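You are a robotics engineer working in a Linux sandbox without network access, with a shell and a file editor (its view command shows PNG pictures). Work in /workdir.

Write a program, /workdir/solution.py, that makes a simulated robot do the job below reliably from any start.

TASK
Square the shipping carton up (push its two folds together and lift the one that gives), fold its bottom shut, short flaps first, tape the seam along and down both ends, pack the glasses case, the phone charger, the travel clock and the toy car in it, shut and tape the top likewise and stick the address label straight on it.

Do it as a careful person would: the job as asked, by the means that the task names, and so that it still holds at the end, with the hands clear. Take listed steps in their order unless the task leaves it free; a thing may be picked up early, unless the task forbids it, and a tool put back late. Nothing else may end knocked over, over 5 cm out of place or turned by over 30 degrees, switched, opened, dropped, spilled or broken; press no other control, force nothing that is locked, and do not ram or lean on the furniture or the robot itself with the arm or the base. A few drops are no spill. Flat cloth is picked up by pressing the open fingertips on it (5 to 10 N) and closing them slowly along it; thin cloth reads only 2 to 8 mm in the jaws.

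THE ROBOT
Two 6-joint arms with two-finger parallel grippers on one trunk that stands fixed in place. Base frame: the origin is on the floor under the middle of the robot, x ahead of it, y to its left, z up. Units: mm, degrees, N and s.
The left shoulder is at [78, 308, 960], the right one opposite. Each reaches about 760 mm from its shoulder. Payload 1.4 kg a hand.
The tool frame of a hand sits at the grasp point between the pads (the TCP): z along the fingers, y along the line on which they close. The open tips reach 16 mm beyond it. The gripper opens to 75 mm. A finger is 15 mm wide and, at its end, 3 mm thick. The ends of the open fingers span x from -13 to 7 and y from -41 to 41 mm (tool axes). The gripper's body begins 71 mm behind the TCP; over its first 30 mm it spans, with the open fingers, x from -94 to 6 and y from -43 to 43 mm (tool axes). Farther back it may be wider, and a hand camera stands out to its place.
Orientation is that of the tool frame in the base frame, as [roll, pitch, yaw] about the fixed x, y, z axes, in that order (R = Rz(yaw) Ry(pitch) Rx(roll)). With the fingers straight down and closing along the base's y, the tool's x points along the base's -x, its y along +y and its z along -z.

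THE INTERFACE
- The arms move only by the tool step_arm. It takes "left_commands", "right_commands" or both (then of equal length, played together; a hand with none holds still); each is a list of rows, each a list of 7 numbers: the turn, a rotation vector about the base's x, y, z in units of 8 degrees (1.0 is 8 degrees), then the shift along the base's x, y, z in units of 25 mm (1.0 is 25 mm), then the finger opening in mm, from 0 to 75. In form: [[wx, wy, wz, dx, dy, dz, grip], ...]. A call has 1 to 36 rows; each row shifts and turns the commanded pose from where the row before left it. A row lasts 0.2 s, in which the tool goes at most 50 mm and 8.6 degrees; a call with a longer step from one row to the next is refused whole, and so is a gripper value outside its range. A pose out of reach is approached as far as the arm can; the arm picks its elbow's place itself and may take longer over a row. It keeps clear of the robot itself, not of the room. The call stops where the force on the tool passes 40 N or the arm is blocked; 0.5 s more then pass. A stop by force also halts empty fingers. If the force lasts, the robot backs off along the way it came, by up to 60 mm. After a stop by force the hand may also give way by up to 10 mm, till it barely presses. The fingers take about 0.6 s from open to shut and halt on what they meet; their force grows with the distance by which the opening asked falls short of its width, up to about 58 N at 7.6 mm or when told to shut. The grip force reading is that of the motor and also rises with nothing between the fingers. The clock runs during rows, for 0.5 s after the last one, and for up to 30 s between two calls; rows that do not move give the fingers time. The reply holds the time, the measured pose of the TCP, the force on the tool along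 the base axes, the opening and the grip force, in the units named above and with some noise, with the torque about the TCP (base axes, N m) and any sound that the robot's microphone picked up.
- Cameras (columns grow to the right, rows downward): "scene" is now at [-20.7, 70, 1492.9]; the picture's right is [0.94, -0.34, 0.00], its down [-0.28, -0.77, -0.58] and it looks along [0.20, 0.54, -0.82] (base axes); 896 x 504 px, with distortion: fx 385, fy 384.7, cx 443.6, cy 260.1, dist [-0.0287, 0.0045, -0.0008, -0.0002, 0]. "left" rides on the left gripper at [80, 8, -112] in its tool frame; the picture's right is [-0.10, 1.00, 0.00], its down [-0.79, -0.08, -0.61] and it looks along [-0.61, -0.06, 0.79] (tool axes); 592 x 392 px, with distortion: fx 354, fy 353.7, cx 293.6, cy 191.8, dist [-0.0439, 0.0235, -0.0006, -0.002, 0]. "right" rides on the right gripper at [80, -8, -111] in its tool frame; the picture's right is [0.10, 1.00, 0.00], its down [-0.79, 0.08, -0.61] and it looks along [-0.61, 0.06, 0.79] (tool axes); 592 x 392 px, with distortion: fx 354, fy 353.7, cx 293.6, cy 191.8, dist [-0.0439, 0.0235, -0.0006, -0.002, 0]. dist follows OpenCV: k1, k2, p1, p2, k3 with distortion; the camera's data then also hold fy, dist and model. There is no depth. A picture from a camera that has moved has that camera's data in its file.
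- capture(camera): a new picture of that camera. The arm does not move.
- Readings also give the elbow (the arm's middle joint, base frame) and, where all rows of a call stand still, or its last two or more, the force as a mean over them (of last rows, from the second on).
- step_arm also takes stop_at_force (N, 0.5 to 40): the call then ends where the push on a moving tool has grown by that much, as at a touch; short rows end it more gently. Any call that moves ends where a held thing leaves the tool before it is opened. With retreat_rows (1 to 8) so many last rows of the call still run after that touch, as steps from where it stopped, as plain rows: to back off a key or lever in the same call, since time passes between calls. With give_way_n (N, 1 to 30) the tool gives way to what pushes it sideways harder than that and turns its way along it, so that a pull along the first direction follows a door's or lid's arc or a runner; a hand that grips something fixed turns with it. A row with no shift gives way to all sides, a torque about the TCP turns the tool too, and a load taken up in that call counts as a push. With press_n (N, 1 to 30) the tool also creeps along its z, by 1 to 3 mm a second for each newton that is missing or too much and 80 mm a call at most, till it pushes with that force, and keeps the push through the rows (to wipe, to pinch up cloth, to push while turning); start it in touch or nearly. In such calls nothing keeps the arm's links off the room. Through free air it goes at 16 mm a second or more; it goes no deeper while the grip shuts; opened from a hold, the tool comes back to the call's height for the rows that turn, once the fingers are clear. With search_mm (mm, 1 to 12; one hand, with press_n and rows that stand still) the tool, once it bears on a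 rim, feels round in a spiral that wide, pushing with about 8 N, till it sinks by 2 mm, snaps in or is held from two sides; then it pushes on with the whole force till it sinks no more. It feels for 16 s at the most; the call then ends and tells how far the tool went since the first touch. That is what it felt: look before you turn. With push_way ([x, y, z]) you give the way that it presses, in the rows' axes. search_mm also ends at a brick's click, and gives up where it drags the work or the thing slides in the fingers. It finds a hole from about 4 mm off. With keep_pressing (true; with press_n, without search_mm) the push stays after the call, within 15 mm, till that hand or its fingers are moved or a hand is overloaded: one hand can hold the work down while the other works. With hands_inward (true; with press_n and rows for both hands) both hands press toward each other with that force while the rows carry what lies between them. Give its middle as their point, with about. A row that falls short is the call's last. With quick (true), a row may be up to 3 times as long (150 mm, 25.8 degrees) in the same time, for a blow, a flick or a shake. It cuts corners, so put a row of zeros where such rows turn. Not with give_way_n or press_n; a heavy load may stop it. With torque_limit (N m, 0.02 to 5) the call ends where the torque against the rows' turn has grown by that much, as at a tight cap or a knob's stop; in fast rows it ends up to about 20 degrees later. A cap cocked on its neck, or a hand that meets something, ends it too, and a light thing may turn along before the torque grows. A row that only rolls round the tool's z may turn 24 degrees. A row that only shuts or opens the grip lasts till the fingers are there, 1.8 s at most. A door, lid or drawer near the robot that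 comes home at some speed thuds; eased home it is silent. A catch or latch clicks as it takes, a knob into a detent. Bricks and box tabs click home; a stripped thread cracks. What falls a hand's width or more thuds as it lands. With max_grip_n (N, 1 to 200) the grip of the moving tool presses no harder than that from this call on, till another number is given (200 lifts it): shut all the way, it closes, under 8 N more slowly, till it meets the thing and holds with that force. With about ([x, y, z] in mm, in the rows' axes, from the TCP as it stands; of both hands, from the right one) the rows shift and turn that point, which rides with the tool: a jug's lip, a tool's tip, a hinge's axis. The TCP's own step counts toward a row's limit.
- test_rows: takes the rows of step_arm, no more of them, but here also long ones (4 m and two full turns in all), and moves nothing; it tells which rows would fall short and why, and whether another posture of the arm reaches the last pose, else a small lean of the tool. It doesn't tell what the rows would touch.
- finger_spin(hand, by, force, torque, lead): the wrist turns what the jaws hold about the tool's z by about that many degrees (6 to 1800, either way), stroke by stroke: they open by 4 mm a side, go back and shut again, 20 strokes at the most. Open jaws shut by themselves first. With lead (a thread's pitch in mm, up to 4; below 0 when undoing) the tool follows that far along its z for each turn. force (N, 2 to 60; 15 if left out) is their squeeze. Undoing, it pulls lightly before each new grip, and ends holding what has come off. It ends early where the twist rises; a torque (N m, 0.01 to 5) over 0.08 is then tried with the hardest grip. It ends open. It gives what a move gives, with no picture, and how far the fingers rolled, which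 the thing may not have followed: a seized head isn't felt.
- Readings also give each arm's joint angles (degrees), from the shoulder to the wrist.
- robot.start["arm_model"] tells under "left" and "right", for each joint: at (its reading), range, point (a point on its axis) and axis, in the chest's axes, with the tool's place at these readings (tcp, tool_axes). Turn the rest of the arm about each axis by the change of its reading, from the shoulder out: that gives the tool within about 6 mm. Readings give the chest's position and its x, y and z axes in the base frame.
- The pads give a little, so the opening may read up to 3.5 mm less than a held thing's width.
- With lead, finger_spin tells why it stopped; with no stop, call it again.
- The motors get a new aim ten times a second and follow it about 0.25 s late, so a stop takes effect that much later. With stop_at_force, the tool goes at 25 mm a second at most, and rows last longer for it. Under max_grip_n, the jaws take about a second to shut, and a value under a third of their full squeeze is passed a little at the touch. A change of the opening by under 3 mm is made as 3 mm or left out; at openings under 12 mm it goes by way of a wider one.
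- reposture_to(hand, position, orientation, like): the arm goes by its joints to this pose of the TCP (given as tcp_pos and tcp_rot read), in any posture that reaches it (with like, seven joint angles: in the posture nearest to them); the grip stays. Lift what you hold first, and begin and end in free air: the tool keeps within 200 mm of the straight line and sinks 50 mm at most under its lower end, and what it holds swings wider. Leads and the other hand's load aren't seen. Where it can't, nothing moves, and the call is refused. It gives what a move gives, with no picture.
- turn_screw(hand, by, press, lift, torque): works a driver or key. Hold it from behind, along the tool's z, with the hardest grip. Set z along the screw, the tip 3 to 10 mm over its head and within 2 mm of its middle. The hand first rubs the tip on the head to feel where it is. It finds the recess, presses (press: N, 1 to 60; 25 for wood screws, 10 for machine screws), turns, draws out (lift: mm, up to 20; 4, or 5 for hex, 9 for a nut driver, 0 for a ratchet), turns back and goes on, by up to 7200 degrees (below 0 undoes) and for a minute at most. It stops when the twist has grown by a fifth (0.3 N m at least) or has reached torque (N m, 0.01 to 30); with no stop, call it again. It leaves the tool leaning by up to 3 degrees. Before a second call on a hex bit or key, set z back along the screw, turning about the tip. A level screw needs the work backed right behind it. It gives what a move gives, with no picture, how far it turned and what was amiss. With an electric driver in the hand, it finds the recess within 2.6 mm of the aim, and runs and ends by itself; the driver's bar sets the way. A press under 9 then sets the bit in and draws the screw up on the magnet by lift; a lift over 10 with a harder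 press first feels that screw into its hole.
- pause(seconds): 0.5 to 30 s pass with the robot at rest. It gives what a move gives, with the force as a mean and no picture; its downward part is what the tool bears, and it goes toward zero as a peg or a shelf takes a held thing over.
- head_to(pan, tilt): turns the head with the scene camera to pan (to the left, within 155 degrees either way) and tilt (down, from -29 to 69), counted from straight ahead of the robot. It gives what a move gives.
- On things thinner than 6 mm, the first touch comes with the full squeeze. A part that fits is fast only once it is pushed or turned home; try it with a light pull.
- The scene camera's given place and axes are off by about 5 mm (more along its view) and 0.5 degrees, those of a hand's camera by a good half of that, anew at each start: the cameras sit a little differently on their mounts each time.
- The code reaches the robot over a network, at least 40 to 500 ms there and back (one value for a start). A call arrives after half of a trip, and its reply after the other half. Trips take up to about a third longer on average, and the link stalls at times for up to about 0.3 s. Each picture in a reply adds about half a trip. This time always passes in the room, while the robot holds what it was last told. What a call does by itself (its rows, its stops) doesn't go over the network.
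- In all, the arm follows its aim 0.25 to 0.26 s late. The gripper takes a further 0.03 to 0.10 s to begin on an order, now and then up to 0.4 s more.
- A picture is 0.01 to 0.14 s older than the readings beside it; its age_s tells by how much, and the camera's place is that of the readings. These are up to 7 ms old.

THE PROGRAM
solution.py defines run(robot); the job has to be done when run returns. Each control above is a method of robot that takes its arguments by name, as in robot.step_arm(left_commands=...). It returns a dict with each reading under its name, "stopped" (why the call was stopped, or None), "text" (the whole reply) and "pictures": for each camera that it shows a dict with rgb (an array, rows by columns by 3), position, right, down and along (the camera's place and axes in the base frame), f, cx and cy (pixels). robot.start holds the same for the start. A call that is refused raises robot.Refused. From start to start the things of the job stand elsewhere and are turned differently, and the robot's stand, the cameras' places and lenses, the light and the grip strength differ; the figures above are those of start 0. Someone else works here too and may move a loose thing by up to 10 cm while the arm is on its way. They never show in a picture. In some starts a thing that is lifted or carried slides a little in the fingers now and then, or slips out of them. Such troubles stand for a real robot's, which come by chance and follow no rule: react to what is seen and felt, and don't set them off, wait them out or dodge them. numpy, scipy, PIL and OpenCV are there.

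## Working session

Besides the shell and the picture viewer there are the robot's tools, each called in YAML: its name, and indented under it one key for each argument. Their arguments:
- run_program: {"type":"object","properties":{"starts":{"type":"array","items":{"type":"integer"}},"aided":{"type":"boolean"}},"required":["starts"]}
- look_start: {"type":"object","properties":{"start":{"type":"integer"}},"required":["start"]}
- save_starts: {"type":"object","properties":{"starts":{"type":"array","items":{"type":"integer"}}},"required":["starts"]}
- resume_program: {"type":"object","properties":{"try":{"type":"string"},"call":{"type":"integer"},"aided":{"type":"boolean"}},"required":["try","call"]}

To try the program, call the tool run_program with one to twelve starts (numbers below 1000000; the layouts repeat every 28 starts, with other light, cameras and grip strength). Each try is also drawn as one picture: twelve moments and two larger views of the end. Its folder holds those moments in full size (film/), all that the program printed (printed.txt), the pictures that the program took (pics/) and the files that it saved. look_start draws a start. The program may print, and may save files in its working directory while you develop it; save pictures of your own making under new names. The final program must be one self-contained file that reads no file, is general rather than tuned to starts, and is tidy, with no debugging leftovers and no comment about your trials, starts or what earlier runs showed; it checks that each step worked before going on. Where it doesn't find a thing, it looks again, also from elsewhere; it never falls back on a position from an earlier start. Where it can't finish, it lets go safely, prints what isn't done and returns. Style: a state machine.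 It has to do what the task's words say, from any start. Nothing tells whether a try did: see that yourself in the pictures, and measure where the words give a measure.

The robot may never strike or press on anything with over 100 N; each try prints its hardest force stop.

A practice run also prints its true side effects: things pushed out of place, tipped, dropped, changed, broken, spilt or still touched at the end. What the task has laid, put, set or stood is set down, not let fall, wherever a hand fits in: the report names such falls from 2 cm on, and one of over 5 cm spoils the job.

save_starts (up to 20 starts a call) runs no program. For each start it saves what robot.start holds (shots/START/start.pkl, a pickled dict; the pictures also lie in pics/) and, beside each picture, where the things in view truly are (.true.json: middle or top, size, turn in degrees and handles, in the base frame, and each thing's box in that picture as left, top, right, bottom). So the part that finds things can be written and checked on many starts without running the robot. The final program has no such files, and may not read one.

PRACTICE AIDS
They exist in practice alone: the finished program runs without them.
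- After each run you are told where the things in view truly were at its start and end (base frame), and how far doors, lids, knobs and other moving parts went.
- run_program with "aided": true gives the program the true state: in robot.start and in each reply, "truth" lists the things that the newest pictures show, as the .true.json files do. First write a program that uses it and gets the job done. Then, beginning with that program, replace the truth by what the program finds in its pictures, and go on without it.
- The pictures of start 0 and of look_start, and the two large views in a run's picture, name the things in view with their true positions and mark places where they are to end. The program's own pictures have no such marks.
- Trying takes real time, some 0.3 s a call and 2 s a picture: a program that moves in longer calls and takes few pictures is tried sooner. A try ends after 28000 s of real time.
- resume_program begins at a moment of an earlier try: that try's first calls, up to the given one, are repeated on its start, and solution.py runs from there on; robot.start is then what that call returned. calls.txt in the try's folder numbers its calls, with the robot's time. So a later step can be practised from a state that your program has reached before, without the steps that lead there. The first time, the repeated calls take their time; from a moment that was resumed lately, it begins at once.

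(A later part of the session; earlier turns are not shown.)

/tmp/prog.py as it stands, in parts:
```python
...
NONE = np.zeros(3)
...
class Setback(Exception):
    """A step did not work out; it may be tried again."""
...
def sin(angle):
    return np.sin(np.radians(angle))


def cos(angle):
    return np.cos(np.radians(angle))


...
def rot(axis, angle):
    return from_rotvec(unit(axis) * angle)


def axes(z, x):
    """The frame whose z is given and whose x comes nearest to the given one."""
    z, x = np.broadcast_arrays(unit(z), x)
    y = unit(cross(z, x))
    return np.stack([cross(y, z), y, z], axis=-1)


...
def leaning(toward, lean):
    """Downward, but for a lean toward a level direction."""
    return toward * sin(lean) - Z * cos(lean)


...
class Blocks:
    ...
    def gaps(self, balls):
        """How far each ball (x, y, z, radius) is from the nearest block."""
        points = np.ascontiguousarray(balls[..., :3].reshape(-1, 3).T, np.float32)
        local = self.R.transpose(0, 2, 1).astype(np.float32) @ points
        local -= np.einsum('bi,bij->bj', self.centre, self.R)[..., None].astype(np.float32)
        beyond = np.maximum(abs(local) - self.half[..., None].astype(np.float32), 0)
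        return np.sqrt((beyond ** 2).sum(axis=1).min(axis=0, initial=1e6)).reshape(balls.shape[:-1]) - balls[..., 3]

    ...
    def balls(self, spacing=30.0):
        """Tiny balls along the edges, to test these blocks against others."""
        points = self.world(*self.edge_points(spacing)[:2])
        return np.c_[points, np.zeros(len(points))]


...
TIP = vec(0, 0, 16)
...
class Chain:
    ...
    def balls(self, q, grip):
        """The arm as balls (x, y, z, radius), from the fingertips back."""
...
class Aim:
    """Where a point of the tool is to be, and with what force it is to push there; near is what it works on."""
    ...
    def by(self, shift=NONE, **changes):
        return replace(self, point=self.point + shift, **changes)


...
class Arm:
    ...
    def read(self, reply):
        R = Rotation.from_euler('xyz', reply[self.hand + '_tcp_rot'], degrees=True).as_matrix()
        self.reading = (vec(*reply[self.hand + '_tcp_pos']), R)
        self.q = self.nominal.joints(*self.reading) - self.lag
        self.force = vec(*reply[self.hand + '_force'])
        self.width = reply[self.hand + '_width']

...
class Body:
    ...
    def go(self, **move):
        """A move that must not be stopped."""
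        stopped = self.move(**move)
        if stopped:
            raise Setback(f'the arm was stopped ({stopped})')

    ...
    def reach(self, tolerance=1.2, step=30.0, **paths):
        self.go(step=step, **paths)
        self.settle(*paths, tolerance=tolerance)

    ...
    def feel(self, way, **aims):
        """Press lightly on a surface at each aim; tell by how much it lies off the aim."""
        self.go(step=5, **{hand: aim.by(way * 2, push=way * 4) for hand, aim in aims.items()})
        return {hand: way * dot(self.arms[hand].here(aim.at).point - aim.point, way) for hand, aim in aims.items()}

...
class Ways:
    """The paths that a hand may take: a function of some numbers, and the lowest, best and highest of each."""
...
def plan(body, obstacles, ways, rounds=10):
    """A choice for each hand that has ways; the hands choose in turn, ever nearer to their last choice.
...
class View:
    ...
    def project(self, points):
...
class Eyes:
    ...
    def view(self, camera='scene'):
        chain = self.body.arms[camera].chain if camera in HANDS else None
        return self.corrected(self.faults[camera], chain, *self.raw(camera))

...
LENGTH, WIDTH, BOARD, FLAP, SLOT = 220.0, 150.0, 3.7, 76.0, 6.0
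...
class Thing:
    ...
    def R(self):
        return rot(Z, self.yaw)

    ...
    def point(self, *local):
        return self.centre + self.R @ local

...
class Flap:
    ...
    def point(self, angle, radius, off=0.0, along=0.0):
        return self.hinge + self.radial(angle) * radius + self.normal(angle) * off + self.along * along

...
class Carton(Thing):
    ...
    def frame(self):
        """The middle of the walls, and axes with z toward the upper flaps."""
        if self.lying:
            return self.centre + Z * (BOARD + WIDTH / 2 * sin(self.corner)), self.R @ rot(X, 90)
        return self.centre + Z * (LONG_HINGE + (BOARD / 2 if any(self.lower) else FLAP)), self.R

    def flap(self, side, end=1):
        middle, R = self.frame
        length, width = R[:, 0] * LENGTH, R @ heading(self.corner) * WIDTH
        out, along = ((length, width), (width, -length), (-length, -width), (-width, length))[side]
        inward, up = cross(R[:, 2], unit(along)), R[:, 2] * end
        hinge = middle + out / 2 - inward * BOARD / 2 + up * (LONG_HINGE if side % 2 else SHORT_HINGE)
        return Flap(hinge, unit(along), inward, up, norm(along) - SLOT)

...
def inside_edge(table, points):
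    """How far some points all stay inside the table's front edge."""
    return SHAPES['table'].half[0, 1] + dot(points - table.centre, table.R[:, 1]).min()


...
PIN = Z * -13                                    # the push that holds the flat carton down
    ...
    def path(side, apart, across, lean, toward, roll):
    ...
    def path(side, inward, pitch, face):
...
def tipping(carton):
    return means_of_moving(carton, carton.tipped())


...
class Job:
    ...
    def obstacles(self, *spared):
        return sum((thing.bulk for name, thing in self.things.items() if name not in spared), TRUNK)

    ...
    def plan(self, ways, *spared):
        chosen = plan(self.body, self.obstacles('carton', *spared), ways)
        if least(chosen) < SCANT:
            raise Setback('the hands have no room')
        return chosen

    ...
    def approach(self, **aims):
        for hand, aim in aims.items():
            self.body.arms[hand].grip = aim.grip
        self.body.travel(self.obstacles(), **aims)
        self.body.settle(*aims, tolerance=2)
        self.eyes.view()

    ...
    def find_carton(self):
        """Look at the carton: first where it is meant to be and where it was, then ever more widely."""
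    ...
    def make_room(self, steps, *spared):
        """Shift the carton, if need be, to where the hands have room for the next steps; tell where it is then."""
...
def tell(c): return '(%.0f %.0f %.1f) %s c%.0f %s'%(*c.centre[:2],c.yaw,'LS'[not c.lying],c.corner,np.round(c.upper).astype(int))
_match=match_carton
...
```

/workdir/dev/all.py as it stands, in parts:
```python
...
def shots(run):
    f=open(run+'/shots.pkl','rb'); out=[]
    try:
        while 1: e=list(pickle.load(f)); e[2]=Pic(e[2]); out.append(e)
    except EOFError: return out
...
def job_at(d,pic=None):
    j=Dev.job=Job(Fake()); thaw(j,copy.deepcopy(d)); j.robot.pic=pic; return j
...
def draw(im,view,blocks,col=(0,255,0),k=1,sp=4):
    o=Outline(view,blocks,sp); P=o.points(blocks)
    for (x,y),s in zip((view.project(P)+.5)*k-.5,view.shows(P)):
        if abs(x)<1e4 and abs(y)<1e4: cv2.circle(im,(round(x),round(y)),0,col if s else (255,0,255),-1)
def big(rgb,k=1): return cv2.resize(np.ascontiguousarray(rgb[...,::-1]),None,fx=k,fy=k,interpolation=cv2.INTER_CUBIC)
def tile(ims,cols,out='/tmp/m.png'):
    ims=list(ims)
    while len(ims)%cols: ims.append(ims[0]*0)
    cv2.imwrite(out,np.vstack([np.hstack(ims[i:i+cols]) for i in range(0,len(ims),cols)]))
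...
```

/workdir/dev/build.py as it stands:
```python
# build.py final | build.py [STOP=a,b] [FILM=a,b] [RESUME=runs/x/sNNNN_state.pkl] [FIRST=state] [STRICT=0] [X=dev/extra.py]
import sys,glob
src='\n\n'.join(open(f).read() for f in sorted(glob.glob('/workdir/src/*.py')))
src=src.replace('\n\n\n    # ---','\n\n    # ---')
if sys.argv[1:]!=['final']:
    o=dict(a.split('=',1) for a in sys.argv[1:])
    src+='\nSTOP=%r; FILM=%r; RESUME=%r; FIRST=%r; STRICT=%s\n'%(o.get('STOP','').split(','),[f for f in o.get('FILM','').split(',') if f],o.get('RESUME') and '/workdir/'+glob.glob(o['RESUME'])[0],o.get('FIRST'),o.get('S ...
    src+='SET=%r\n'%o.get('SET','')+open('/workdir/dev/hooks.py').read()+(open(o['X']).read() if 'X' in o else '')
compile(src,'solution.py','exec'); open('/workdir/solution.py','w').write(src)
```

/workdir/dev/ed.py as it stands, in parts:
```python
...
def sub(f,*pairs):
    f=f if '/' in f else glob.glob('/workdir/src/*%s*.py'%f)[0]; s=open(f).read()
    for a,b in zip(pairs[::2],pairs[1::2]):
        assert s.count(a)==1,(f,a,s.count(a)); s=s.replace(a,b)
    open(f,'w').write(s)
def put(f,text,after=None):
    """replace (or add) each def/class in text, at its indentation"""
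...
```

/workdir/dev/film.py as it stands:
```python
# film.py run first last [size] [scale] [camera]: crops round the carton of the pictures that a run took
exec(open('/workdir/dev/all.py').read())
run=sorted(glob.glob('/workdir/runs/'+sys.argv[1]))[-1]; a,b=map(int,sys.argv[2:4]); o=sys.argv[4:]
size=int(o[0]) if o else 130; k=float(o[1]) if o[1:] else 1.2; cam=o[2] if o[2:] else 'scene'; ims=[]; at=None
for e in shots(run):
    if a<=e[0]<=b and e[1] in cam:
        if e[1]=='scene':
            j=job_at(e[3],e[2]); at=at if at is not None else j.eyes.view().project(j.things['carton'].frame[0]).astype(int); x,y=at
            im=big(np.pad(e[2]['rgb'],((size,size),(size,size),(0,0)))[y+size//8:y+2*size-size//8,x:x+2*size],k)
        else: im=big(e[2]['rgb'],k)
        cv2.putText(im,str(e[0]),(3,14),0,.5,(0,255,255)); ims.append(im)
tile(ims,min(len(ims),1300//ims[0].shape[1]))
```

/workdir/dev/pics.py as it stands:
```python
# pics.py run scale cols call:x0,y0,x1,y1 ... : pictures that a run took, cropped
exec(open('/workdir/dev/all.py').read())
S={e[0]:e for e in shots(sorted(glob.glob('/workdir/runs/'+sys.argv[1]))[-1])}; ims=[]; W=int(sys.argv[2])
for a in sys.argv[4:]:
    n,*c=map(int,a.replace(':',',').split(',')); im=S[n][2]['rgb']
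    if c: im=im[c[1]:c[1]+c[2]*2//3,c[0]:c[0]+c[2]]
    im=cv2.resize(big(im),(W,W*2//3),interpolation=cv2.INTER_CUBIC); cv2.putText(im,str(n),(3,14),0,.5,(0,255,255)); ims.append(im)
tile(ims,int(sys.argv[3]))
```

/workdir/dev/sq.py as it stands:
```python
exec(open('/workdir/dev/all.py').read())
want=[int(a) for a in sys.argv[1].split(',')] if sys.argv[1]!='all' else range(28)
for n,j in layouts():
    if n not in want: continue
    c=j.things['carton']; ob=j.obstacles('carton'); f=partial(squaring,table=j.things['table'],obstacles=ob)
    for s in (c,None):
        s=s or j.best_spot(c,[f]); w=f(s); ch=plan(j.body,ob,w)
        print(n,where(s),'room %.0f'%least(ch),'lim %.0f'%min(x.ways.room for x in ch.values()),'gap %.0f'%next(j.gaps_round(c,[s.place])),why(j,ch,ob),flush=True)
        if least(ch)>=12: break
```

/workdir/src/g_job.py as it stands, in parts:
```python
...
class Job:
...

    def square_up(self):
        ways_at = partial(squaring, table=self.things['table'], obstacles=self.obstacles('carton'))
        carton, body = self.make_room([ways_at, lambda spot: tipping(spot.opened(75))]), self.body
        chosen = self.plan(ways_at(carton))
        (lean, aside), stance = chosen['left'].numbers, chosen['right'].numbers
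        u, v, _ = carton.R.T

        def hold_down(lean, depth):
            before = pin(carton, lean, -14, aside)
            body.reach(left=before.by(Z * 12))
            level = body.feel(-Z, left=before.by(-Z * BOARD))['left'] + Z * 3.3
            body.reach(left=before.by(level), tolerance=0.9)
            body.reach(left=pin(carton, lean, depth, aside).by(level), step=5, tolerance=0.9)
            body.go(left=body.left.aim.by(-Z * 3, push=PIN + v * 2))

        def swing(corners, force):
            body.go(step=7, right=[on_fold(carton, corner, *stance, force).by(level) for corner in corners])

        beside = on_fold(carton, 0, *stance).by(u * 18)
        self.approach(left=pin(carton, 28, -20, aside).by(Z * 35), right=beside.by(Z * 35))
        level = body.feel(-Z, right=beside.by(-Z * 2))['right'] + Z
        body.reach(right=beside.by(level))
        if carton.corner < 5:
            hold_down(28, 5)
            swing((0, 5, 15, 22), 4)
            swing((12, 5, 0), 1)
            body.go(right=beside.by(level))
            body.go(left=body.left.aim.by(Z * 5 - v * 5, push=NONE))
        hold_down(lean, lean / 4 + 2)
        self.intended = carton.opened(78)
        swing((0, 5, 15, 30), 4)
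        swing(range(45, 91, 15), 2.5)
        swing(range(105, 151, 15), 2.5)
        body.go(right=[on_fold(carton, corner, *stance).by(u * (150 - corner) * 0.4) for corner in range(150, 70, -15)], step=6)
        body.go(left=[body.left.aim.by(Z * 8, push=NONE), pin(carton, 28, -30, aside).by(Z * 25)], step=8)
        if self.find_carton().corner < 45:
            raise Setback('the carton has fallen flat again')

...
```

View /tmp/m.png

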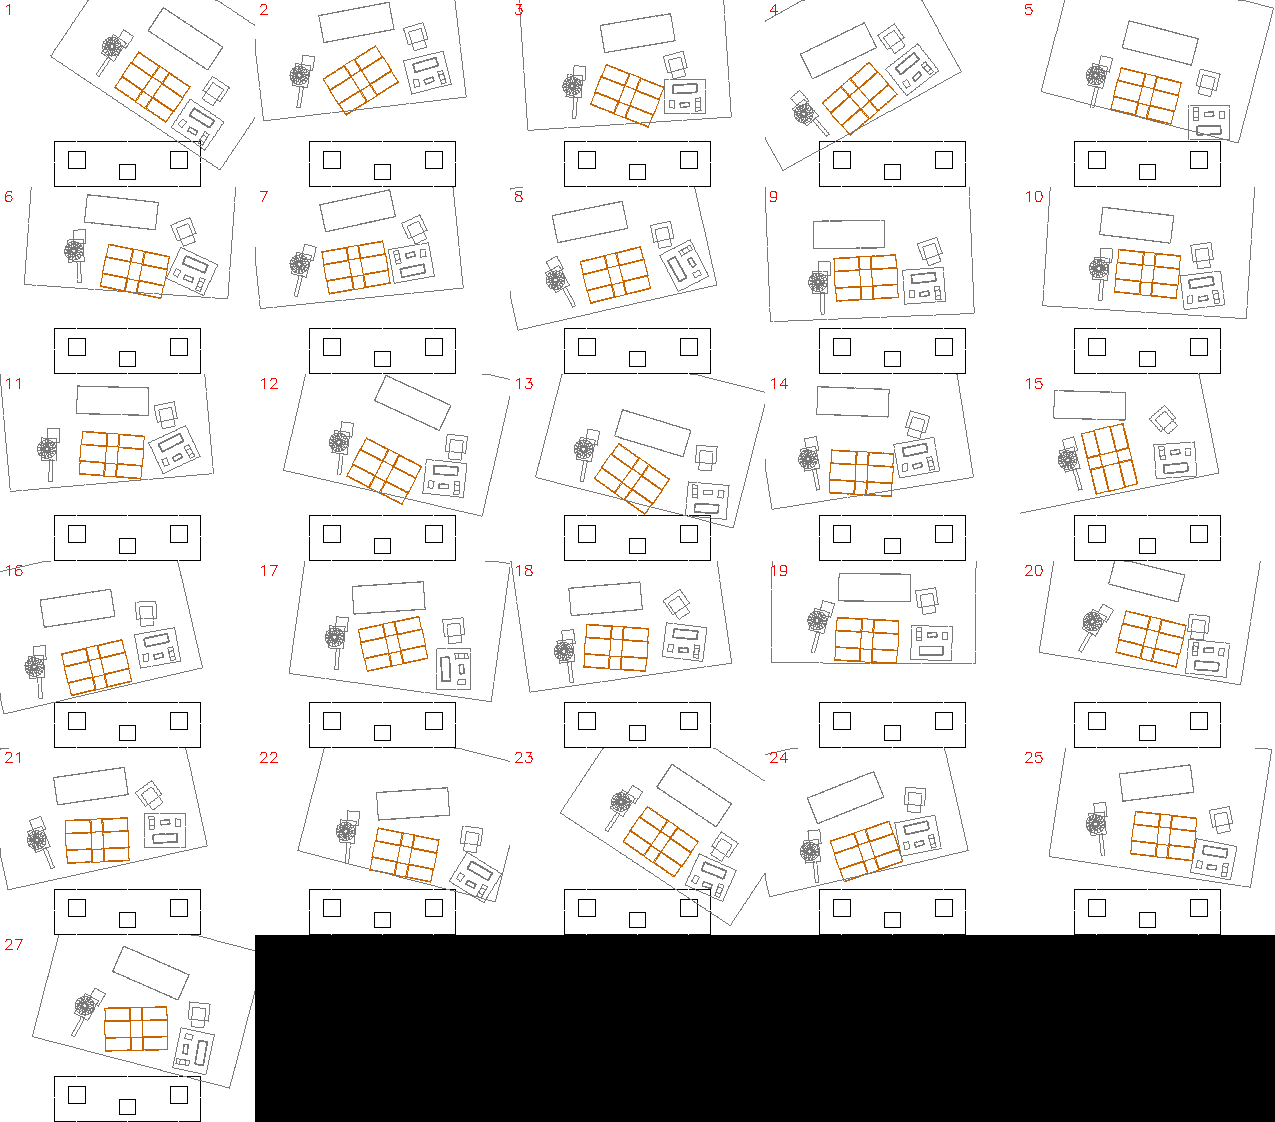

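```bash
cd /workdir && cat > /tmp/e.py <<'E'
import sys; sys.path.insert(0,'/workdir/dev')
from ed import *
put('moves','''
def pin(carton, depth, aside, lean=28.0, twist=0.0):
    """Shut fingertips on the strip of the flat carton's lower layer that shows in front of the short flap."""
    u, v, _ = carton.R.T
    z = leaning(v, lean) + u * sin(aside)
    return Aim(carton.flap(3).point(0, FLAP - depth, -BOARD / 2, 15), rot(z, twist) @ axes(z, -u), TIP, grip=0)

def on_fold(carton, corner, force, lean, aside, last_lean, last_aside, twist):
    """An open hand's lower fingertip behind the right fold, when the walls have opened so far."""
    u, v, _ = carton.R.T
    foot = carton.point((LENGTH - WIDTH * cos(carton.corner)) / 2, -28, 2)
    out = (WIDTH - 3) * cos(corner) + max(0, corner - 60) * 0.25
    up = WIDTH * sin(corner) - min(corner / 4, 13)
    share = np.clip((corner - 40) / 95, 0, 1)
    z = leaning(-u, lean + (last_lean - lean) * share) + v * sin(aside + (last_aside - aside) * share)
    return Aim(foot + u * out + Z * up, rot(z, twist * share) @ axes(z, -v), TIP - Y * 38,
               force * (Z * cos(corner) / 4 - u), 75)

def squaring(carton, table, obstacles):
    """The left hand holds the lower layer down, the right pushes its fold toward the other and lifts it."""
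    opened = {corner: carton.opened(corner).blocks for corner in (22, 50, 90, 122)}

    def left(aside, lean, twist):
        deep = pin(carton, lean / 4, aside, lean, twist).by(push=PIN)
        return [pin(carton, -16, aside), pin(carton, 5, aside).by(near=opened[22], push=PIN),
                pin(carton, 0, aside, lean, twist), *(deep.by(near=opened[corner]) for corner in (50, 90, 122)), deep]

    def right(*stance):
        fold = {corner: on_fold(carton, corner, 3, *stance) for corner in (0, *opened, 150)}
        return [fold[0].by(carton.R[:, 0] * 16), fold[22], fold[0],
                *(fold[corner].by(near=opened[corner]) for corner in (50, 90, 122)), fold[150]]

    spots = np.array([left(0, 0, 0)[0].point, right(0, 0, 0, 0, 0)[0].point])
    room = min(inside_edge(table, spots) + 3, obstacles.gaps(opened[122].balls()).min())
    return {'left': Ways(left, (-10, 0, 35), (32, 46, 55), (-25, 0, 25), room=room),
            'right': Ways(right, (18, 25, 40), (-10, 0, 35), (20, 35, 75), (-25, 0, 45), (-40, 0, 40), fuss=8)}
''')
put('job','''
    def square_up(self):
        ways_at = partial(squaring, table=self.things['table'], obstacles=self.obstacles('carton'))
        carton, body = self.make_room([ways_at, lambda spot: tipping(spot.opened(75))]), self.body
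        (aside, lean, twist), stance = (choice.numbers for choice in self.plan(ways_at(carton)).values())
        u, v, _ = carton.R.T

        def hold_down(first_depth, depth, *attitude):
            body.reach(left=pin(carton, first_depth, aside, *attitude).by(left_level), step=8, tolerance=0.9)
            body.reach(left=pin(carton, depth, aside, *attitude).by(left_level), step=5, tolerance=0.9)
            body.go(left=body.left.aim.by(-Z * 3, push=PIN + v * 2))

        def swing(corners, force):
            body.go(step=7, right=[on_fold(carton, corner, force, *stance).by(right_level) for corner in corners])

        before, beside = pin(carton, -14, aside), on_fold(carton, 0, 0, *stance).by(u * 16)
        self.approach(left=before.by(Z * 25), right=beside.by(Z * 25))
        levels = body.feel(-Z, left=before.by(-Z * BOARD), right=beside.by(-Z * 2))
        left_level, right_level = levels['left'] + Z * 3.3, levels['right'] + Z
        body.reach(right=beside.by(right_level))
        if carton.corner < 5:
            hold_down(-14, 5)
            swing((0, 5, 15, 22), 4)
            swing((12, 5, 0), 1)
            body.go(right=beside.by(right_level))
            body.go(left=body.left.aim.by(Z * 5 - v * 5, push=NONE))
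        hold_down(0, lean / 4 + 2, lean, twist)
        self.intended = carton.opened(78)
        swing((0, 5, 15, 30), 4)
        swing(range(45, 151, 15), 2.5)
        body.go(step=6, right=[on_fold(carton, corner, 0, *stance).by(u * (150 - corner) * 0.4)
                               for corner in range(150, 70, -15)])
        body.go(step=8, left=[body.left.aim.by(Z * 8, push=NONE), pin(carton, -10, aside, lean, twist).by(Z * 30)])
        if self.find_carton().corner < 45:
            raise Setback('the carton has fallen flat again')
''')
E
python3 /tmp/e.py; python3 dev/sq.py 2,4,7,9,10,14,15,19,24; for s in 16 17 20 23 24 25; do echo "# $s"; grep -E "swin|  feel|p13" runs/074_start$s/log.txt | cut -c1-70 | head -12 | tr '\n' '|'; echo; done
```

```text
2 (526 128 -58) room 17 lim 17 gap 67 l[ 7 46  0] 17:near12@1 22:arm18@6 | r[24 35 34 44 19] 18:lo2@3 22:arm27@6 25:near5@3
4 (419 193 -49) room 0 lim 0 gap 42 l[-9 42 11] 0:ob27@2 11:near12@1 16:arm33@6 | r[20 25 59 26 18] 14:ob5@0 14:lo2@3 16:arm34@6
4 (467 232 -64) room 17 lim 21 gap 39 l[ 7 43  0] 17:near8@1 23:ob26@2 | r[22 32 54 39 29] 
7 (526 156 -80) room -2 lim 7 gap 21 l[ 0 46 -1] 14:near12@1 18:arm30@5 | r[26 13 47 26  6] -2:ob3@0 12:lo2@4 18:arm27@5
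7 (494 167 -104) room 17 lim 25 gap 13 l[ 7 46 -1] 17:near12@1 | r[24  5 58  7  9] 
9 (465 155 -87) room 0 lim 0 gap 25 l[ 0 46  0] 6:ob26@2 14:near12@1 23:arm30@6 | r[18  4 43 12 -5] 9:ob5@0 12:lo2@6 23:arm27@6
9 (472 151 -96) room 7 lim 7 gap 26 l[ 0 46  0] 14:near12@1 16:ob26@2 17:arm30@6 | r[18  7 43 13  4] 10:ob5@0 18:lo2@6 18:arm27@6
10 (489 -0 -96) room -2 lim 4 gap 14 l[ 0 46  0] 14:near12@1 | r[25  0 35  0  0] -2:ob3@0
10 (489 1 -107) room 7 lim 7 gap 11 l[ 0 46  0] 14:near12@1 | r[18 10 36  5 -3] 9:ob5@0 24:near5@3
14 (416 183 -93) room 4 lim 4 gap 15 l[  1  35 -13] 8:hi2@2 10:ob32@2 11:near24@3 | r[20 21 43  9 32] 21:ob5@0 25:arm27@5 25:near5@3
14 (463 192 -95) room 15 lim 15 gap 15 l[ 2 40 -9] 15:near12@1 18:hi2@2 20:arm24@6 | r[ 20   9  66  -6 -26] 17:lo2@6 17:ob5@0
15 (501 223 14) room -283 lim 25 gap 29 r[ 19  35  33 -22  10] -283:lo2@0 -91:hi3@6 -36:ob26@6
15 (493 178 -89) room 8 lim 8 gap 36 l[ 0 46  0] 14:near12@1 16:arm30@6 | r[19  7 53 15 12] 12:ob5@0 12:lo2@4 20:arm27@6
19 (532 151 -93) room -3 lim -3 gap 42 l[ 0 46  0] 14:near12@1 | r[27  7 50 23 33] 
19 (549 145 -113) room 17 lim 24 gap 38 l[ 7 46  2] 17:near8@1 | r[27 -2 58 16 25] 
24 (392 153 -71) room -20 lim -14 gap 7 l[-1 44 -5] -20:ob27@2 14:near12@1 | r[25  0 38  5 -1] -2:ob3@0 17:lo2@6
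24 (429 185 -90) room 13 lim 13 gap 21 l[-3 33 -8] 13:near12@1 24:ob26@2 24:arm30@5 | r[19  2 43 10 23] 16:ob5@0 17:lo2@6 24:arm27@5
# 16
  feel [4.3]|  feel [-3.0]|79 hold l -1,0,-2 p13 w0 |80 swin r 3,0,-6 p4 w75 |81 swin r -5,1,-1 p1 w75 |  feel [4.9]|  feel [-2.7]|116 hold l -1,-2,-3 p13 w0 |117 swin r -2,0,-4 p4 w75 |118 swin r -6,0,-1 p1 w75 |  feel [5.6]|  feel [-2.7]|
# 17
  feel [0.3]|  feel [1.9]|70 hold l -2,-1,-3 p13 w0 |71 swin r 1,3,-1 p4 w75 |72 swin r -3,3,1 p1 w75 |  feel [1.8]|83 hold l -2,-1,-3 p13 w0 |84 swin r -3,7,-1 p4 w75 |85 swin r -2,4,-1 p2 w75 |86 swin r -1,-5,33 p3 w75 |
# 20
  feel [3.0]|  feel [2.6]|73 hold l -3,1,-2 p13 w0  C=549,61,742/-104/0|74 swin r 2,-2,-2 p4 w75  C=550,64,742/-104/0|75 swin r 1,2,0 p1 w75  C=551,64,742/-104/0|  feel [1.6]|89 hold l -4,2,-2 p13 w0  C=554,62,742/-104/0|90 swin r 2,1,0 p4 w75  C=555,63,742/-104/0|91 swin r 2,3,1 p2 w75  C=555,63,742/-104/0|92 swin r 0,-5,35 p3 w75  C=555,63,742/-104/0|
# 23
  feel [0.8]|  feel [2.4]|72 hold l -4,0,-3 p13 w0 |73 swin r 3,0,0 p4 w75 |74 swin r 3,5,9 p1 w75 |  feel [3.1]|89 hold l -5,1,-4 p13 w0 |90 swin r 6,-1,1 p4 w75 |91 swin r 11,4,13 p2 w75 |92 swin r 11,6,44 p3 w75 |
# 24
  feel [9.3]|  feel [-1.7]|73 hold l -2,2,-2 p13 w0  C=397,272,742/-50/0|74 swin r 3,1,-6 p4 w75  C=395,274,742/-49/0|75 swin r -4,2,-2 p1 w75  C=396,274,742/-49/0|  feel [8.7]|  feel [-1.6]|104 hold l -5,3,-2 p13 w0  C=398,276,742/-50/0|105 swin r -1,3,-5 p4 w75  C=397,277,742/-49/0|106 swin r -5,2,-2 p1 w75  C=397,277,742/-49/0|  feel [8.0]|  feel [-1.6]|
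# 25
  feel [-0.0]|  feel [0.0]|76 hold l -3,3,-2 p13 w0 |77 swin r 7,-2,4 p4 w75 |78 swin r 7,-2,6 p1 w75 |  feel [0.1]|92 hold l -2,2,-3 p13 w0 |93 swin r 10,-3,6 p4 w75 |94 swin r 11,8,14 p2 w74 |95 swin r 11,6,46 p3 w75 |176 insi l -16,-15,0 p8 w0 r -10,-6,-22 p13 w0 kbf=8 fbf=78 ftf=3 rbf=|
```

```bash
cd /workdir && python3 - <<'E'
import sys; sys.path.insert(0,'/workdir/dev')
from ed import *
sub('moves','obstacles.gaps(opened[122].balls()).min())','obstacles.gaps(opened[122].balls()).min() + 6)')
sub('job','''        swing((0, 5, 15, 30), 4)
''','''        swing((0, 5, 15, 35), 4)
        self.eyes.view('left'), self.eyes.view('right'), self.eyes.view()
''')
E
cat > dev/state.py <<'E'
# state.py run call: a resumable state from a picture's record
exec(open('/workdir/dev/all.py').read())
run='/workdir/runs/'+sys.argv[1]; e=[e for e in shots(run) if e[0]==int(sys.argv[2])][0]
pickle.dump((e[0],e[6],e[3]),open('%s/s%04d_%s.pkl'%(run,e[0],e[6]),'wb'))
E
python3 dev/state.py 074_start21 100 && python3 dev/build.py RESUME='runs/074_start21/s0100*' FILM=perform STOP=fold_short_flaps STRICT=1 SET='job.things["carton"]=Carton("carton",vec(435,203,740),-41.1,True,47.); job.intended=None' && echo ok
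```

```text
ok
```

resume_program:
  try: "074_start21"
  call: 100
  aided: true

```text
start 21: the program ran to its end; ended at 262 s after 30 calls; force stops 0; side effects: none; picture: runs/078_start21/film.png
truly, at the start (base frame, mm): shipping carton middle [459.0, 247.0, 742.0], turned -89.0 degrees; glasses case middle [469.0, -222.0, 762.0], turned 93.0 degrees; shipping carton inside top [415.0, 246.0, 818.0], turned -89.0 degrees; phone charger middle [561.0, -297.0, 758.0], turned 87.0 degrees; travel clock middle [563.0, -221.0, 772.0], turned 96.0 degrees; toy car middle [561.0, -143.0, 763.0], turned 94.0 degrees; address label middle [703.0, -145.0, 815.0], turned -53.0 degrees; shipping carton front bottom flap middle [370.0, 245.0, 742.0], turned to 0.0 degrees (shut 90.0, open 0.0); shipping carton left bottom flap middle [373.0, 280.0, 748.0], turned to 0.0 degrees (shut 90.0, open 0.0); shipping carton back bottom flap middle [374.0, 95.0, 751.0], turned to 0.0 degrees (shut 90.0, open 0.0); shipping carton left wall middle [458.0, 282.0, 748.0], turned to 2.0 degrees (shut 90.0, open 0.0); shipping carton right bottom flap middle [379.0, 60.0, 744.0], turned to -0.0 degrees (shut 90.0, open 0.0); shipping carton back wall middle [463.0, 97.0, 751.0], turned to 178.0 degrees (shut 90.0, open 0.0); shipping carton right wall middle [464.0, 62.0, 744.0], turned to 2.0 degrees (shut 90.0, open 0.0); shipping carton left top flap middle [543.0, 285.0, 748.0], turned to 0.0 degrees (shut 90.0, open 0.0); shipping carton front top flap middle [548.0, 250.0, 742.0], turned to 0.0 degrees (shut 90.0, open 0.0)
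truly, at the end (base frame, mm): shipping carton middle [350.0, 155.0, 866.0], turned -40.0 degrees; glasses case middle [469.0, -222.0, 762.0], turned 93.0 degrees; shipping carton inside top [400.0, 214.0, 911.0], turned -40.0 degrees; phone charger middle [561.0, -297.0, 758.0], turned 87.0 degrees; travel clock middle [563.0, -221.0, 772.0], turned 96.0 degrees; toy car middle [561.0, -143.0, 763.0], turned 94.0 degrees; address label middle [703.0, -145.0, 815.0], turned -53.0 degrees; shipping carton left bottom flap middle [339.0, 248.0, 951.0], turned to -0.1 degrees (shut 90.0, open 0.0); shipping carton front bottom flap middle [351.0, 156.0, 955.0], turned to 1.2 degrees (shut 90.0, open 0.0); shipping carton back bottom flap middle [498.0, 196.0, 955.0], turned to -0.2 degrees (shut 90.0, open 0.0); shipping carton left wall middle [339.0, 248.0, 866.0], turned to 54.3 degrees (shut 90.0, open 0.0); shipping carton right bottom flap middle [509.0, 102.0, 951.0], turned to -1.4 degrees (shut 90.0, open 0.0)
truly, parts that move: shipping carton front bottom flap turns from 90 (shut) to 0 (open) degrees: 0 at the start, 0 to 1.2 on the way, 1.2 at the end; shipping carton left bottom flap turns from 90 (shut) to 0 (open) degrees: 0 at the start, -0.1 to 0 on the way, -0.1 at the end; shipping carton back bottom flap turns from 90 (shut) to 0 (open) degrees: 0 at the start, -8.8 to 1.7 on the way, -0.2 at the end; shipping carton left wall turns from 90 (shut) to 0 (open) degrees: 2 at the start, 2 to 54.3 on the way, 54.3 at the end; shipping carton right bottom flap turns from 90 (shut) to 0 (open) degrees: -0 at the start, -1.5 to 1 on the way, -1.4 at the end; shipping carton back wall turns from 90 (shut) to 0 (open) degrees: 178 at the start, 125.7 to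 178 on the way, 125.7 at the end; shipping carton right wall turns from 90 (shut) to 0 (open) degrees: 2 at the start, 2 to 54.3 on the way, 54.3 at the end; shipping carton left top flap turns from 90 (shut) to 0 (open) degrees: 0 at the start, -2.3 to 0 on the way, -1.4 at the end
```

```bash
cd /workdir && dev/L "" 200; python3 dev/film.py 078_start21 100 200 150 0.7
```

```text
== tip_over 100 t 0 cpu 0.3
  plan l 25/23 [  4 -17   0  -8   3]
107 perf l -19,12,-25 p0 w56 
109 perf l -18,14,-20 p0 w3 kbf=-9 C=386,241,748/-45/3
111 perf l -18,13,-20 p0 w3 kbf=-9 C=386,242,748/-45/3
113 perf l -19,14,-22 p0 w3 kbf=-7 C=385,239,752/-45/5
115 perf l -15,13,-23 p0 w3 kbf=-6
117 perf l -17,19,-25 p0 w3 kbf=-6 C=302,147,830/-45/46
119 perf l -18,21,-19 p0 w3 ftf=5 rw=35 C=330,185,862/-44/72
121 perf l -28,20,-12 p0 w3 rw=52 C=352,171,876/-40/95
123 perf l -27,21,-3 p0 w3 rw=52 C=353,171,877/-40/95
125 perf l -29,19,-21 p0 w41 rw=54 C=350,155,866/-40/90
127 perf l -26,19,-31 p0 w41 rw=54 C=350,155,866/-40/90
  seen 130 (435 203 -41.1) S c90 [0 0 0 0] -> (398 218 -39.5) S c87 [0 0 0 0] 0.59 err [-4.  7.  1.] 0.5 
  seen 130 (435 203 -41.1) L c47 [0 0 0 0] -> (452 238 -39.3) L c4 [0 0 0 0] 0.32 err [  44.  130. -124.] 0.7 
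  seen 130 (435 203 -41.1) S c90 [0 0 0 0] -> (420 183 -38.3) S c54 [0 0 0 0] 0.78 err [-3.  7.  1.] 1.7 
  seen 130 (435 203 -41.1) L c47 [0 0 0 0] -> (337 318 -73.6) L c60 [0 0 0 0] 0.35 err [ -24.  198. -124.] -33.6 
== stop fold_short_flaps 130 261.9
```

```bash
cd /workdir && cat > dev/seen.py <<'E'
# all pictures that find_carton took
exec(open('/workdir/dev/all.py').read())
def cases(pat):
    for run in sorted(glob.glob('/workdir/runs/'+pat)):
        if not os.path.exists(run+'/shots.pkl'): continue
        for e in shots(run):
            if e[1]=='scene' and 'find_carton' in e[5]: yield run[14:],e
def crop(j,e,c,size=120,k=2,blocks=()):
    v=j.eyes.view(); x,y=v.project(c.frame[0]).astype(int); im=big(e[2]['rgb'],k)
    for b in blocks: draw(im,v,b,k=k,sp=7)
    return np.pad(im,((400,400),(400,400),(0,0)))[400+int((y-size*.8)*k):,400+int((x-size)*k):][:int(size*1.6*k),:int(2*size*k)].copy()
E
cat > /tmp/a.py <<'E'
exec(open('/workdir/dev/seen.py').read())
ims=[]
for pat in ('074_start17','074_start20','074_start25','074_start23'):
    for run,e in cases(pat):
        if e[6]!=('tape' if pat[-2:]!='23' else 'fold_short_flaps'): continue
        j=job_at(e[3],e[2]); 
        if not j.intended or max(j.intended.upper)<50: continue
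        c,sh=_match(j.eyes.view(),j.intended,36,12); print(run,e[0],tell(c),round(sh,2))
        im=crop(j,e,c,95,2.2,[c.blocks]); cv2.putText(im,'%s %d %.2f'%(run[-2:],e[0],sh),(3,14),0,.5,(0,255,255)); ims.append(im)
tile(ims[:9],3)
E
python3 /tmp/a.py
```

```text
074_start17 201 (501 -21 -51.6) S c90 [90 90 90 90] 0.56
074_start20 214 (476 -94 -45.6) S c90 [90 90 90 90] 0.67
074_start20 224 (513 -101 -133.7) S c90 [90 90 90 90] 0.85
074_start20 233 (509 -100 -68.3) S c90 [90 90 90 90] 0.67
074_start20 269 (518 -103 -73.2) S c90 [90 90 90 90] 0.65
074_start25 226 (406 -70 -66.1) S c90 [88 37 79 53] 0.72
074_start25 264 (405 -74 -68.6) S c90 [90 90 90 90] 0.62
074_start23 136 (448 -110 -119.4) S c90 [-3  0 80  0] 0.69
074_start23 160 (451 -109 -119.5) S c90 [-3  0 84  0] 0.76
074_start23 184 (455 -108 -120.6) S c90 [72  0 89  0] 0.78
```

View /tmp/m.png

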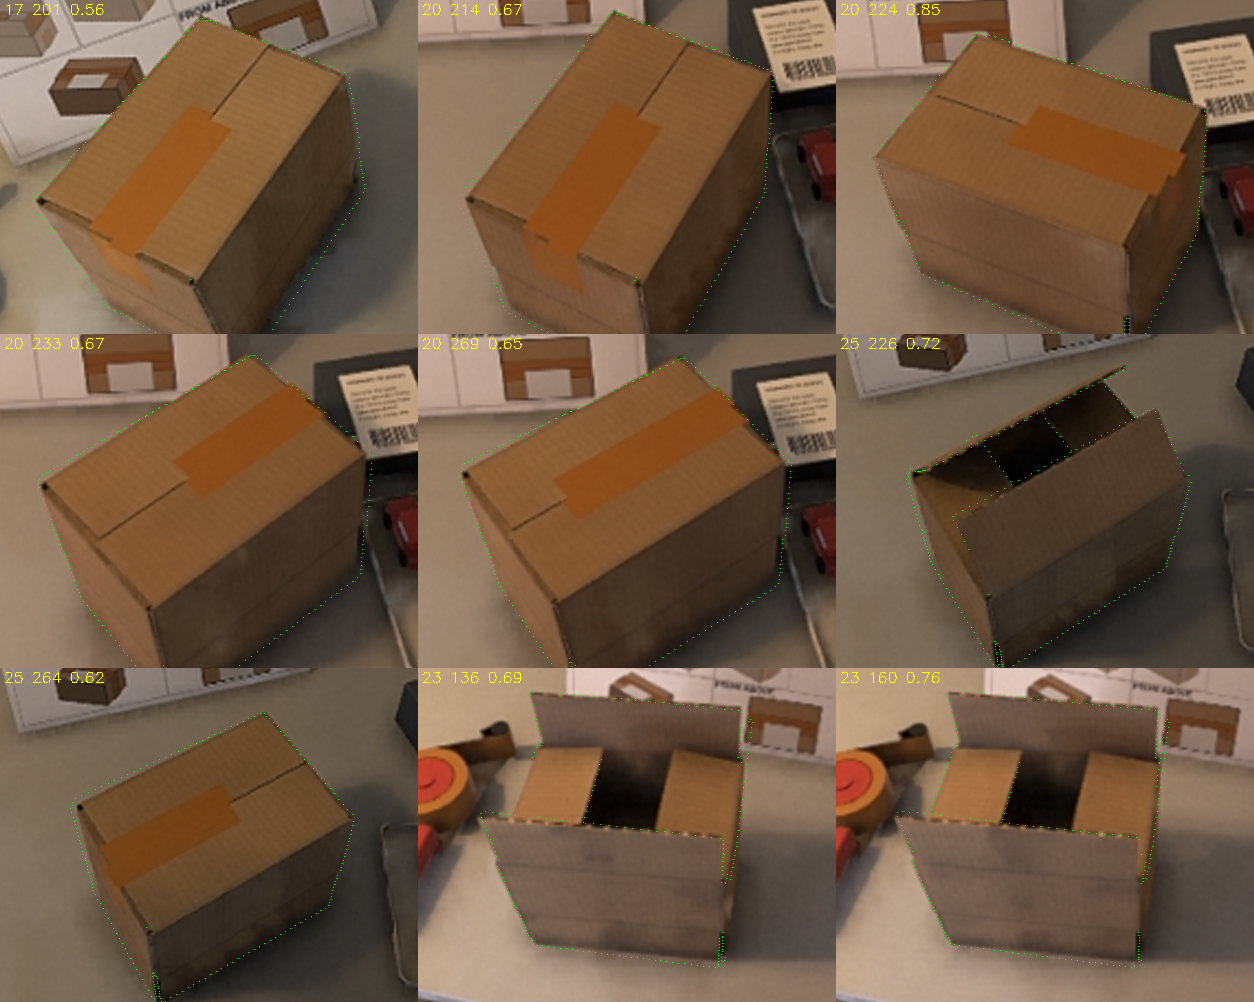

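```bash
cd /workdir && for s in 20 17 25; do echo "# $s"; sed -n '/== tape/,$p' runs/074_start$s/log.txt | grep -v "seen\|==" | cut -c1-170; done; python3 dev/pics.py 074_start20 420 3 $(python3 - <<'E'
exec(open('/workdir/dev/all.py').read())
print(*[e[0] for e in shots('/workdir/runs/074_start20') if e[1]=='left' and e[0]>100])
E
)
```

```text
# 20
  plan l 25/24 [  6  -1 269 226]
  found 177 gun 0.53 [5.8 4.7] 0
  plan l 25/25 [ 0 60]
  plan l 25/25 [ 0 60]
184 take l 4,2,5 p0 w60 kbf=46 fbf=45 lbf=88 C=407,-141,866/-45/90
189 set_ l 1,0,1 p0 w22 kbf=46 fbf=45 lbf=88 C=407,-141,866/-45/90
190 take l 9,1,11 p0 w22 kbf=46 fbf=45 lbf=88 C=407,-141,866/-45/90 G[-23.  13.  -2.]
  plan l 25/25 [48] r 25/24 [ 71  16  95 156]
199 tape r 1,-1,-2 p14 w0 kbf=46 C=409,-140,866/-44/90 G[-18.   7.  -0.]
200 tape l -2,-1,4 p0 w22 kbf=46 C=409,-140,866/-44/90 G[-18.   8.   0.]
  >> 203 heard: rip, rip, rip, rip
  >> 204 heard: rip, rip, snap
205 tape l 0,2,-4 p0 w22 r 0,0,-8 p0 w0  C=408,-140,866/-45/90 G[-19.  10.   1.]
211 put_ l 0,-1,1 p0 w22  C=408,-140,866/-45/90 G[-22.  12.  -0.]
212 put_ l -9,-4,-11 p0 w60  C=408,-140,866/-45/90
  plan l 25/25 [45 10  0] r 25/21 [29 24  0]
221 perf l 3,0,-3 p0 w75 r -1,-1,4 p0 w75  C=556,-147,866/48/90
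  plan l 25/25 [44 11  0] r 25/24 [45 19  0]
230 perf l 2,-1,-4 p0 w75 r 2,-2,-4 p0 w75  C=568,-61,866/114/90
  plan l 25/24 [  6  -1 269 226]
  found 236 gun 0.52 [-0.   1.4] 1
  plan l 25/25 [ 0 60]
  plan l 25/25 [ 0 60]
242 take l 4,2,7 p0 w60 rw=88 C=568,-61,866/114/90
246 set_ l 0,0,0 p0 w22 rw=88 C=568,-61,866/114/90
247 take l 9,0,8 p0 w22 rw=88 C=568,-61,866/114/90 G[-21.  13.  -1.]
  plan l 11/11 [48] r 25/23 [ 76  15 117 157]
256 tape r -1,-5,-2 p14 w0  C=568,-61,866/114/90 G[-14.   8.  -4.]
257 tape l 0,-4,7 p0 w22  C=568,-61,866/114/90 G[-14.  10.  -4.]
  >> 259 heard: rip, rip, rip
  >> 260 heard: snap
261 tape l 2,-2,-2 p0 w22 r 0,-3,-8 p0 w0  C=578,-70,866/110/90 G[-15.  10.  -5.]
266 put_ l 10,1,13 p0 w22 rw=88 C=578,-70,866/110/90 G[-17.   9.  -5.]
267 put_ l -9,-1,-9 p0 w60 rw=88 C=578,-70,866/110/90
  plan l 25/25 [54  0  0] r 25/22 [46 -5  0]
277 perf l -3,-1,3 p0 w75 r 2,3,5 p0 w74 rw=88 C=508,-92,744/107/2
280 back l -9,1,2 p0 w75  C=508,-92,744/107/2
281 back r -6,2,7 p0 w74  C=508,-92,744/107/2
284 back l -9,0,1 p0 w75  C=508,-92,744/107/2
285 back r 1,2,2 p0 w74  C=508,-92,744/107/2
# 17
  plan l 25/25 [  6   1 210 222]
  found 171 gun 0.67 [-3.   4.5] -0
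  plan l 25/25 [ 0 60]
  plan l 25/25 [ 0 60]
174 take l 1,0,-1 p0 w60 kbf=45 fbf=45 ftf=6 lbf=89 C=444,-67,866/-48/90
178 set_ l 0,1,-1 p0 w22 kbf=45 fbf=45 ftf=6 lbf=89 C=444,-67,866/-48/90
179 take l 10,0,8 p0 w22 kbf=45 fbf=45 ftf=6 lbf=89 C=444,-67,866/-48/90 G[ 5. -7. -2.]
  plan l 25/25 [48] r 25/24 [ 64  24 106 167]
187 tape r -1,-2,-6 p14 w0 kbf=45 ftf=7 C=444,-68,866/-47/90 G[  3. -11.  -6.]
188 tape l 0,-1,3 p0 w22 kbf=45 ftf=7 C=444,-68,866/-47/90 G[  2. -10.  -5.]
  >> 191 heard: rip, rip, rip, rip
  >> 192 heard: rip, snap
193 tape l -1,3,-2 p0 w22 r -2,-2,-10 p0 w0 ftf=7 C=443,-69,866/-51/90 G[ 3. -8. -6.]
198 put_ l 0,0,1 p0 w22 ftf=7 C=443,-69,866/-51/90 G[ 5. -5. -0.]
199 put_ l -7,2,-6 p0 w60 ftf=7 C=443,-69,866/-51/90
202 back l -2,0,-5 p0 w60  C=443,-69,866/-51/90
203 back r -2,0,2 p0 w0  C=443,-69,866/-51/90
206 back l 2,0,-9 p0 w60  C=443,-69,866/-51/90
207 back r 3,-1,-4 p0 w0  C=443,-69,866/-51/90
# 25
  plan l 20/15 [65 12  0] r 15/11 [ 38 -45   0]
223 perf l -1,1,-3 p0 w75 r -1,4,9 p0 w74 kbf=37 fbf=43 lbf=89 C=337,-100,866/-66/90
  plan l 25/25 [  5  -1 227 225]
  found 230 gun 0.72 [0.2 3.8] 0
  plan l 25/25 [ 0 60]
  plan l 25/25 [ 0 60]
233 take l -4,0,-1 p0 w60 kbf=37 fbf=43 lbf=89 C=338,-102,866/-65/90
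238 set_ l -1,1,-1 p0 w22 kbf=37 fbf=43 lbf=89 C=338,-102,866/-65/90
239 take l 9,0,7 p0 w22 kbf=37 fbf=43 lbf=89 C=338,-102,866/-65/90 G[-2. -2.  0.]
  plan l 25/25 [48] r 25/24 [ 76  17 107 158]
248 tape r 2,-3,-4 p14 w0 kbf=37 ftf=4 C=335,-105,866/-65/90 G[-2. -3. -0.]
249 tape l 0,3,2 p0 w22 kbf=37 ftf=4 C=335,-105,866/-65/90 G[-1. -2.  0.]
  >> 254 heard: rip, rip, rip, rip
  >> 255 heard: rip, snap
256 tape l -1,2,-4 p0 w22 r 4,-1,2 p0 w0  C=334,-105,866/-67/90 G[-3. -1.  1.]
261 put_ l 0,0,0 p0 w22  C=334,-105,866/-67/90 G[-1. -0.  0.]
262 put_ l -7,2,-9 p0 w60  C=334,-105,866/-67/90
265 back l 9,3,-8 p0 w60  C=334,-105,866/-67/90
266 back r 1,1,4 p0 w0  C=334,-105,866/-67/90
269 back l 7,2,-7 p0 w60  C=334,-105,866/-67/90
270 back r -3,2,7 p0 w0  C=334,-105,866/-67/90
```

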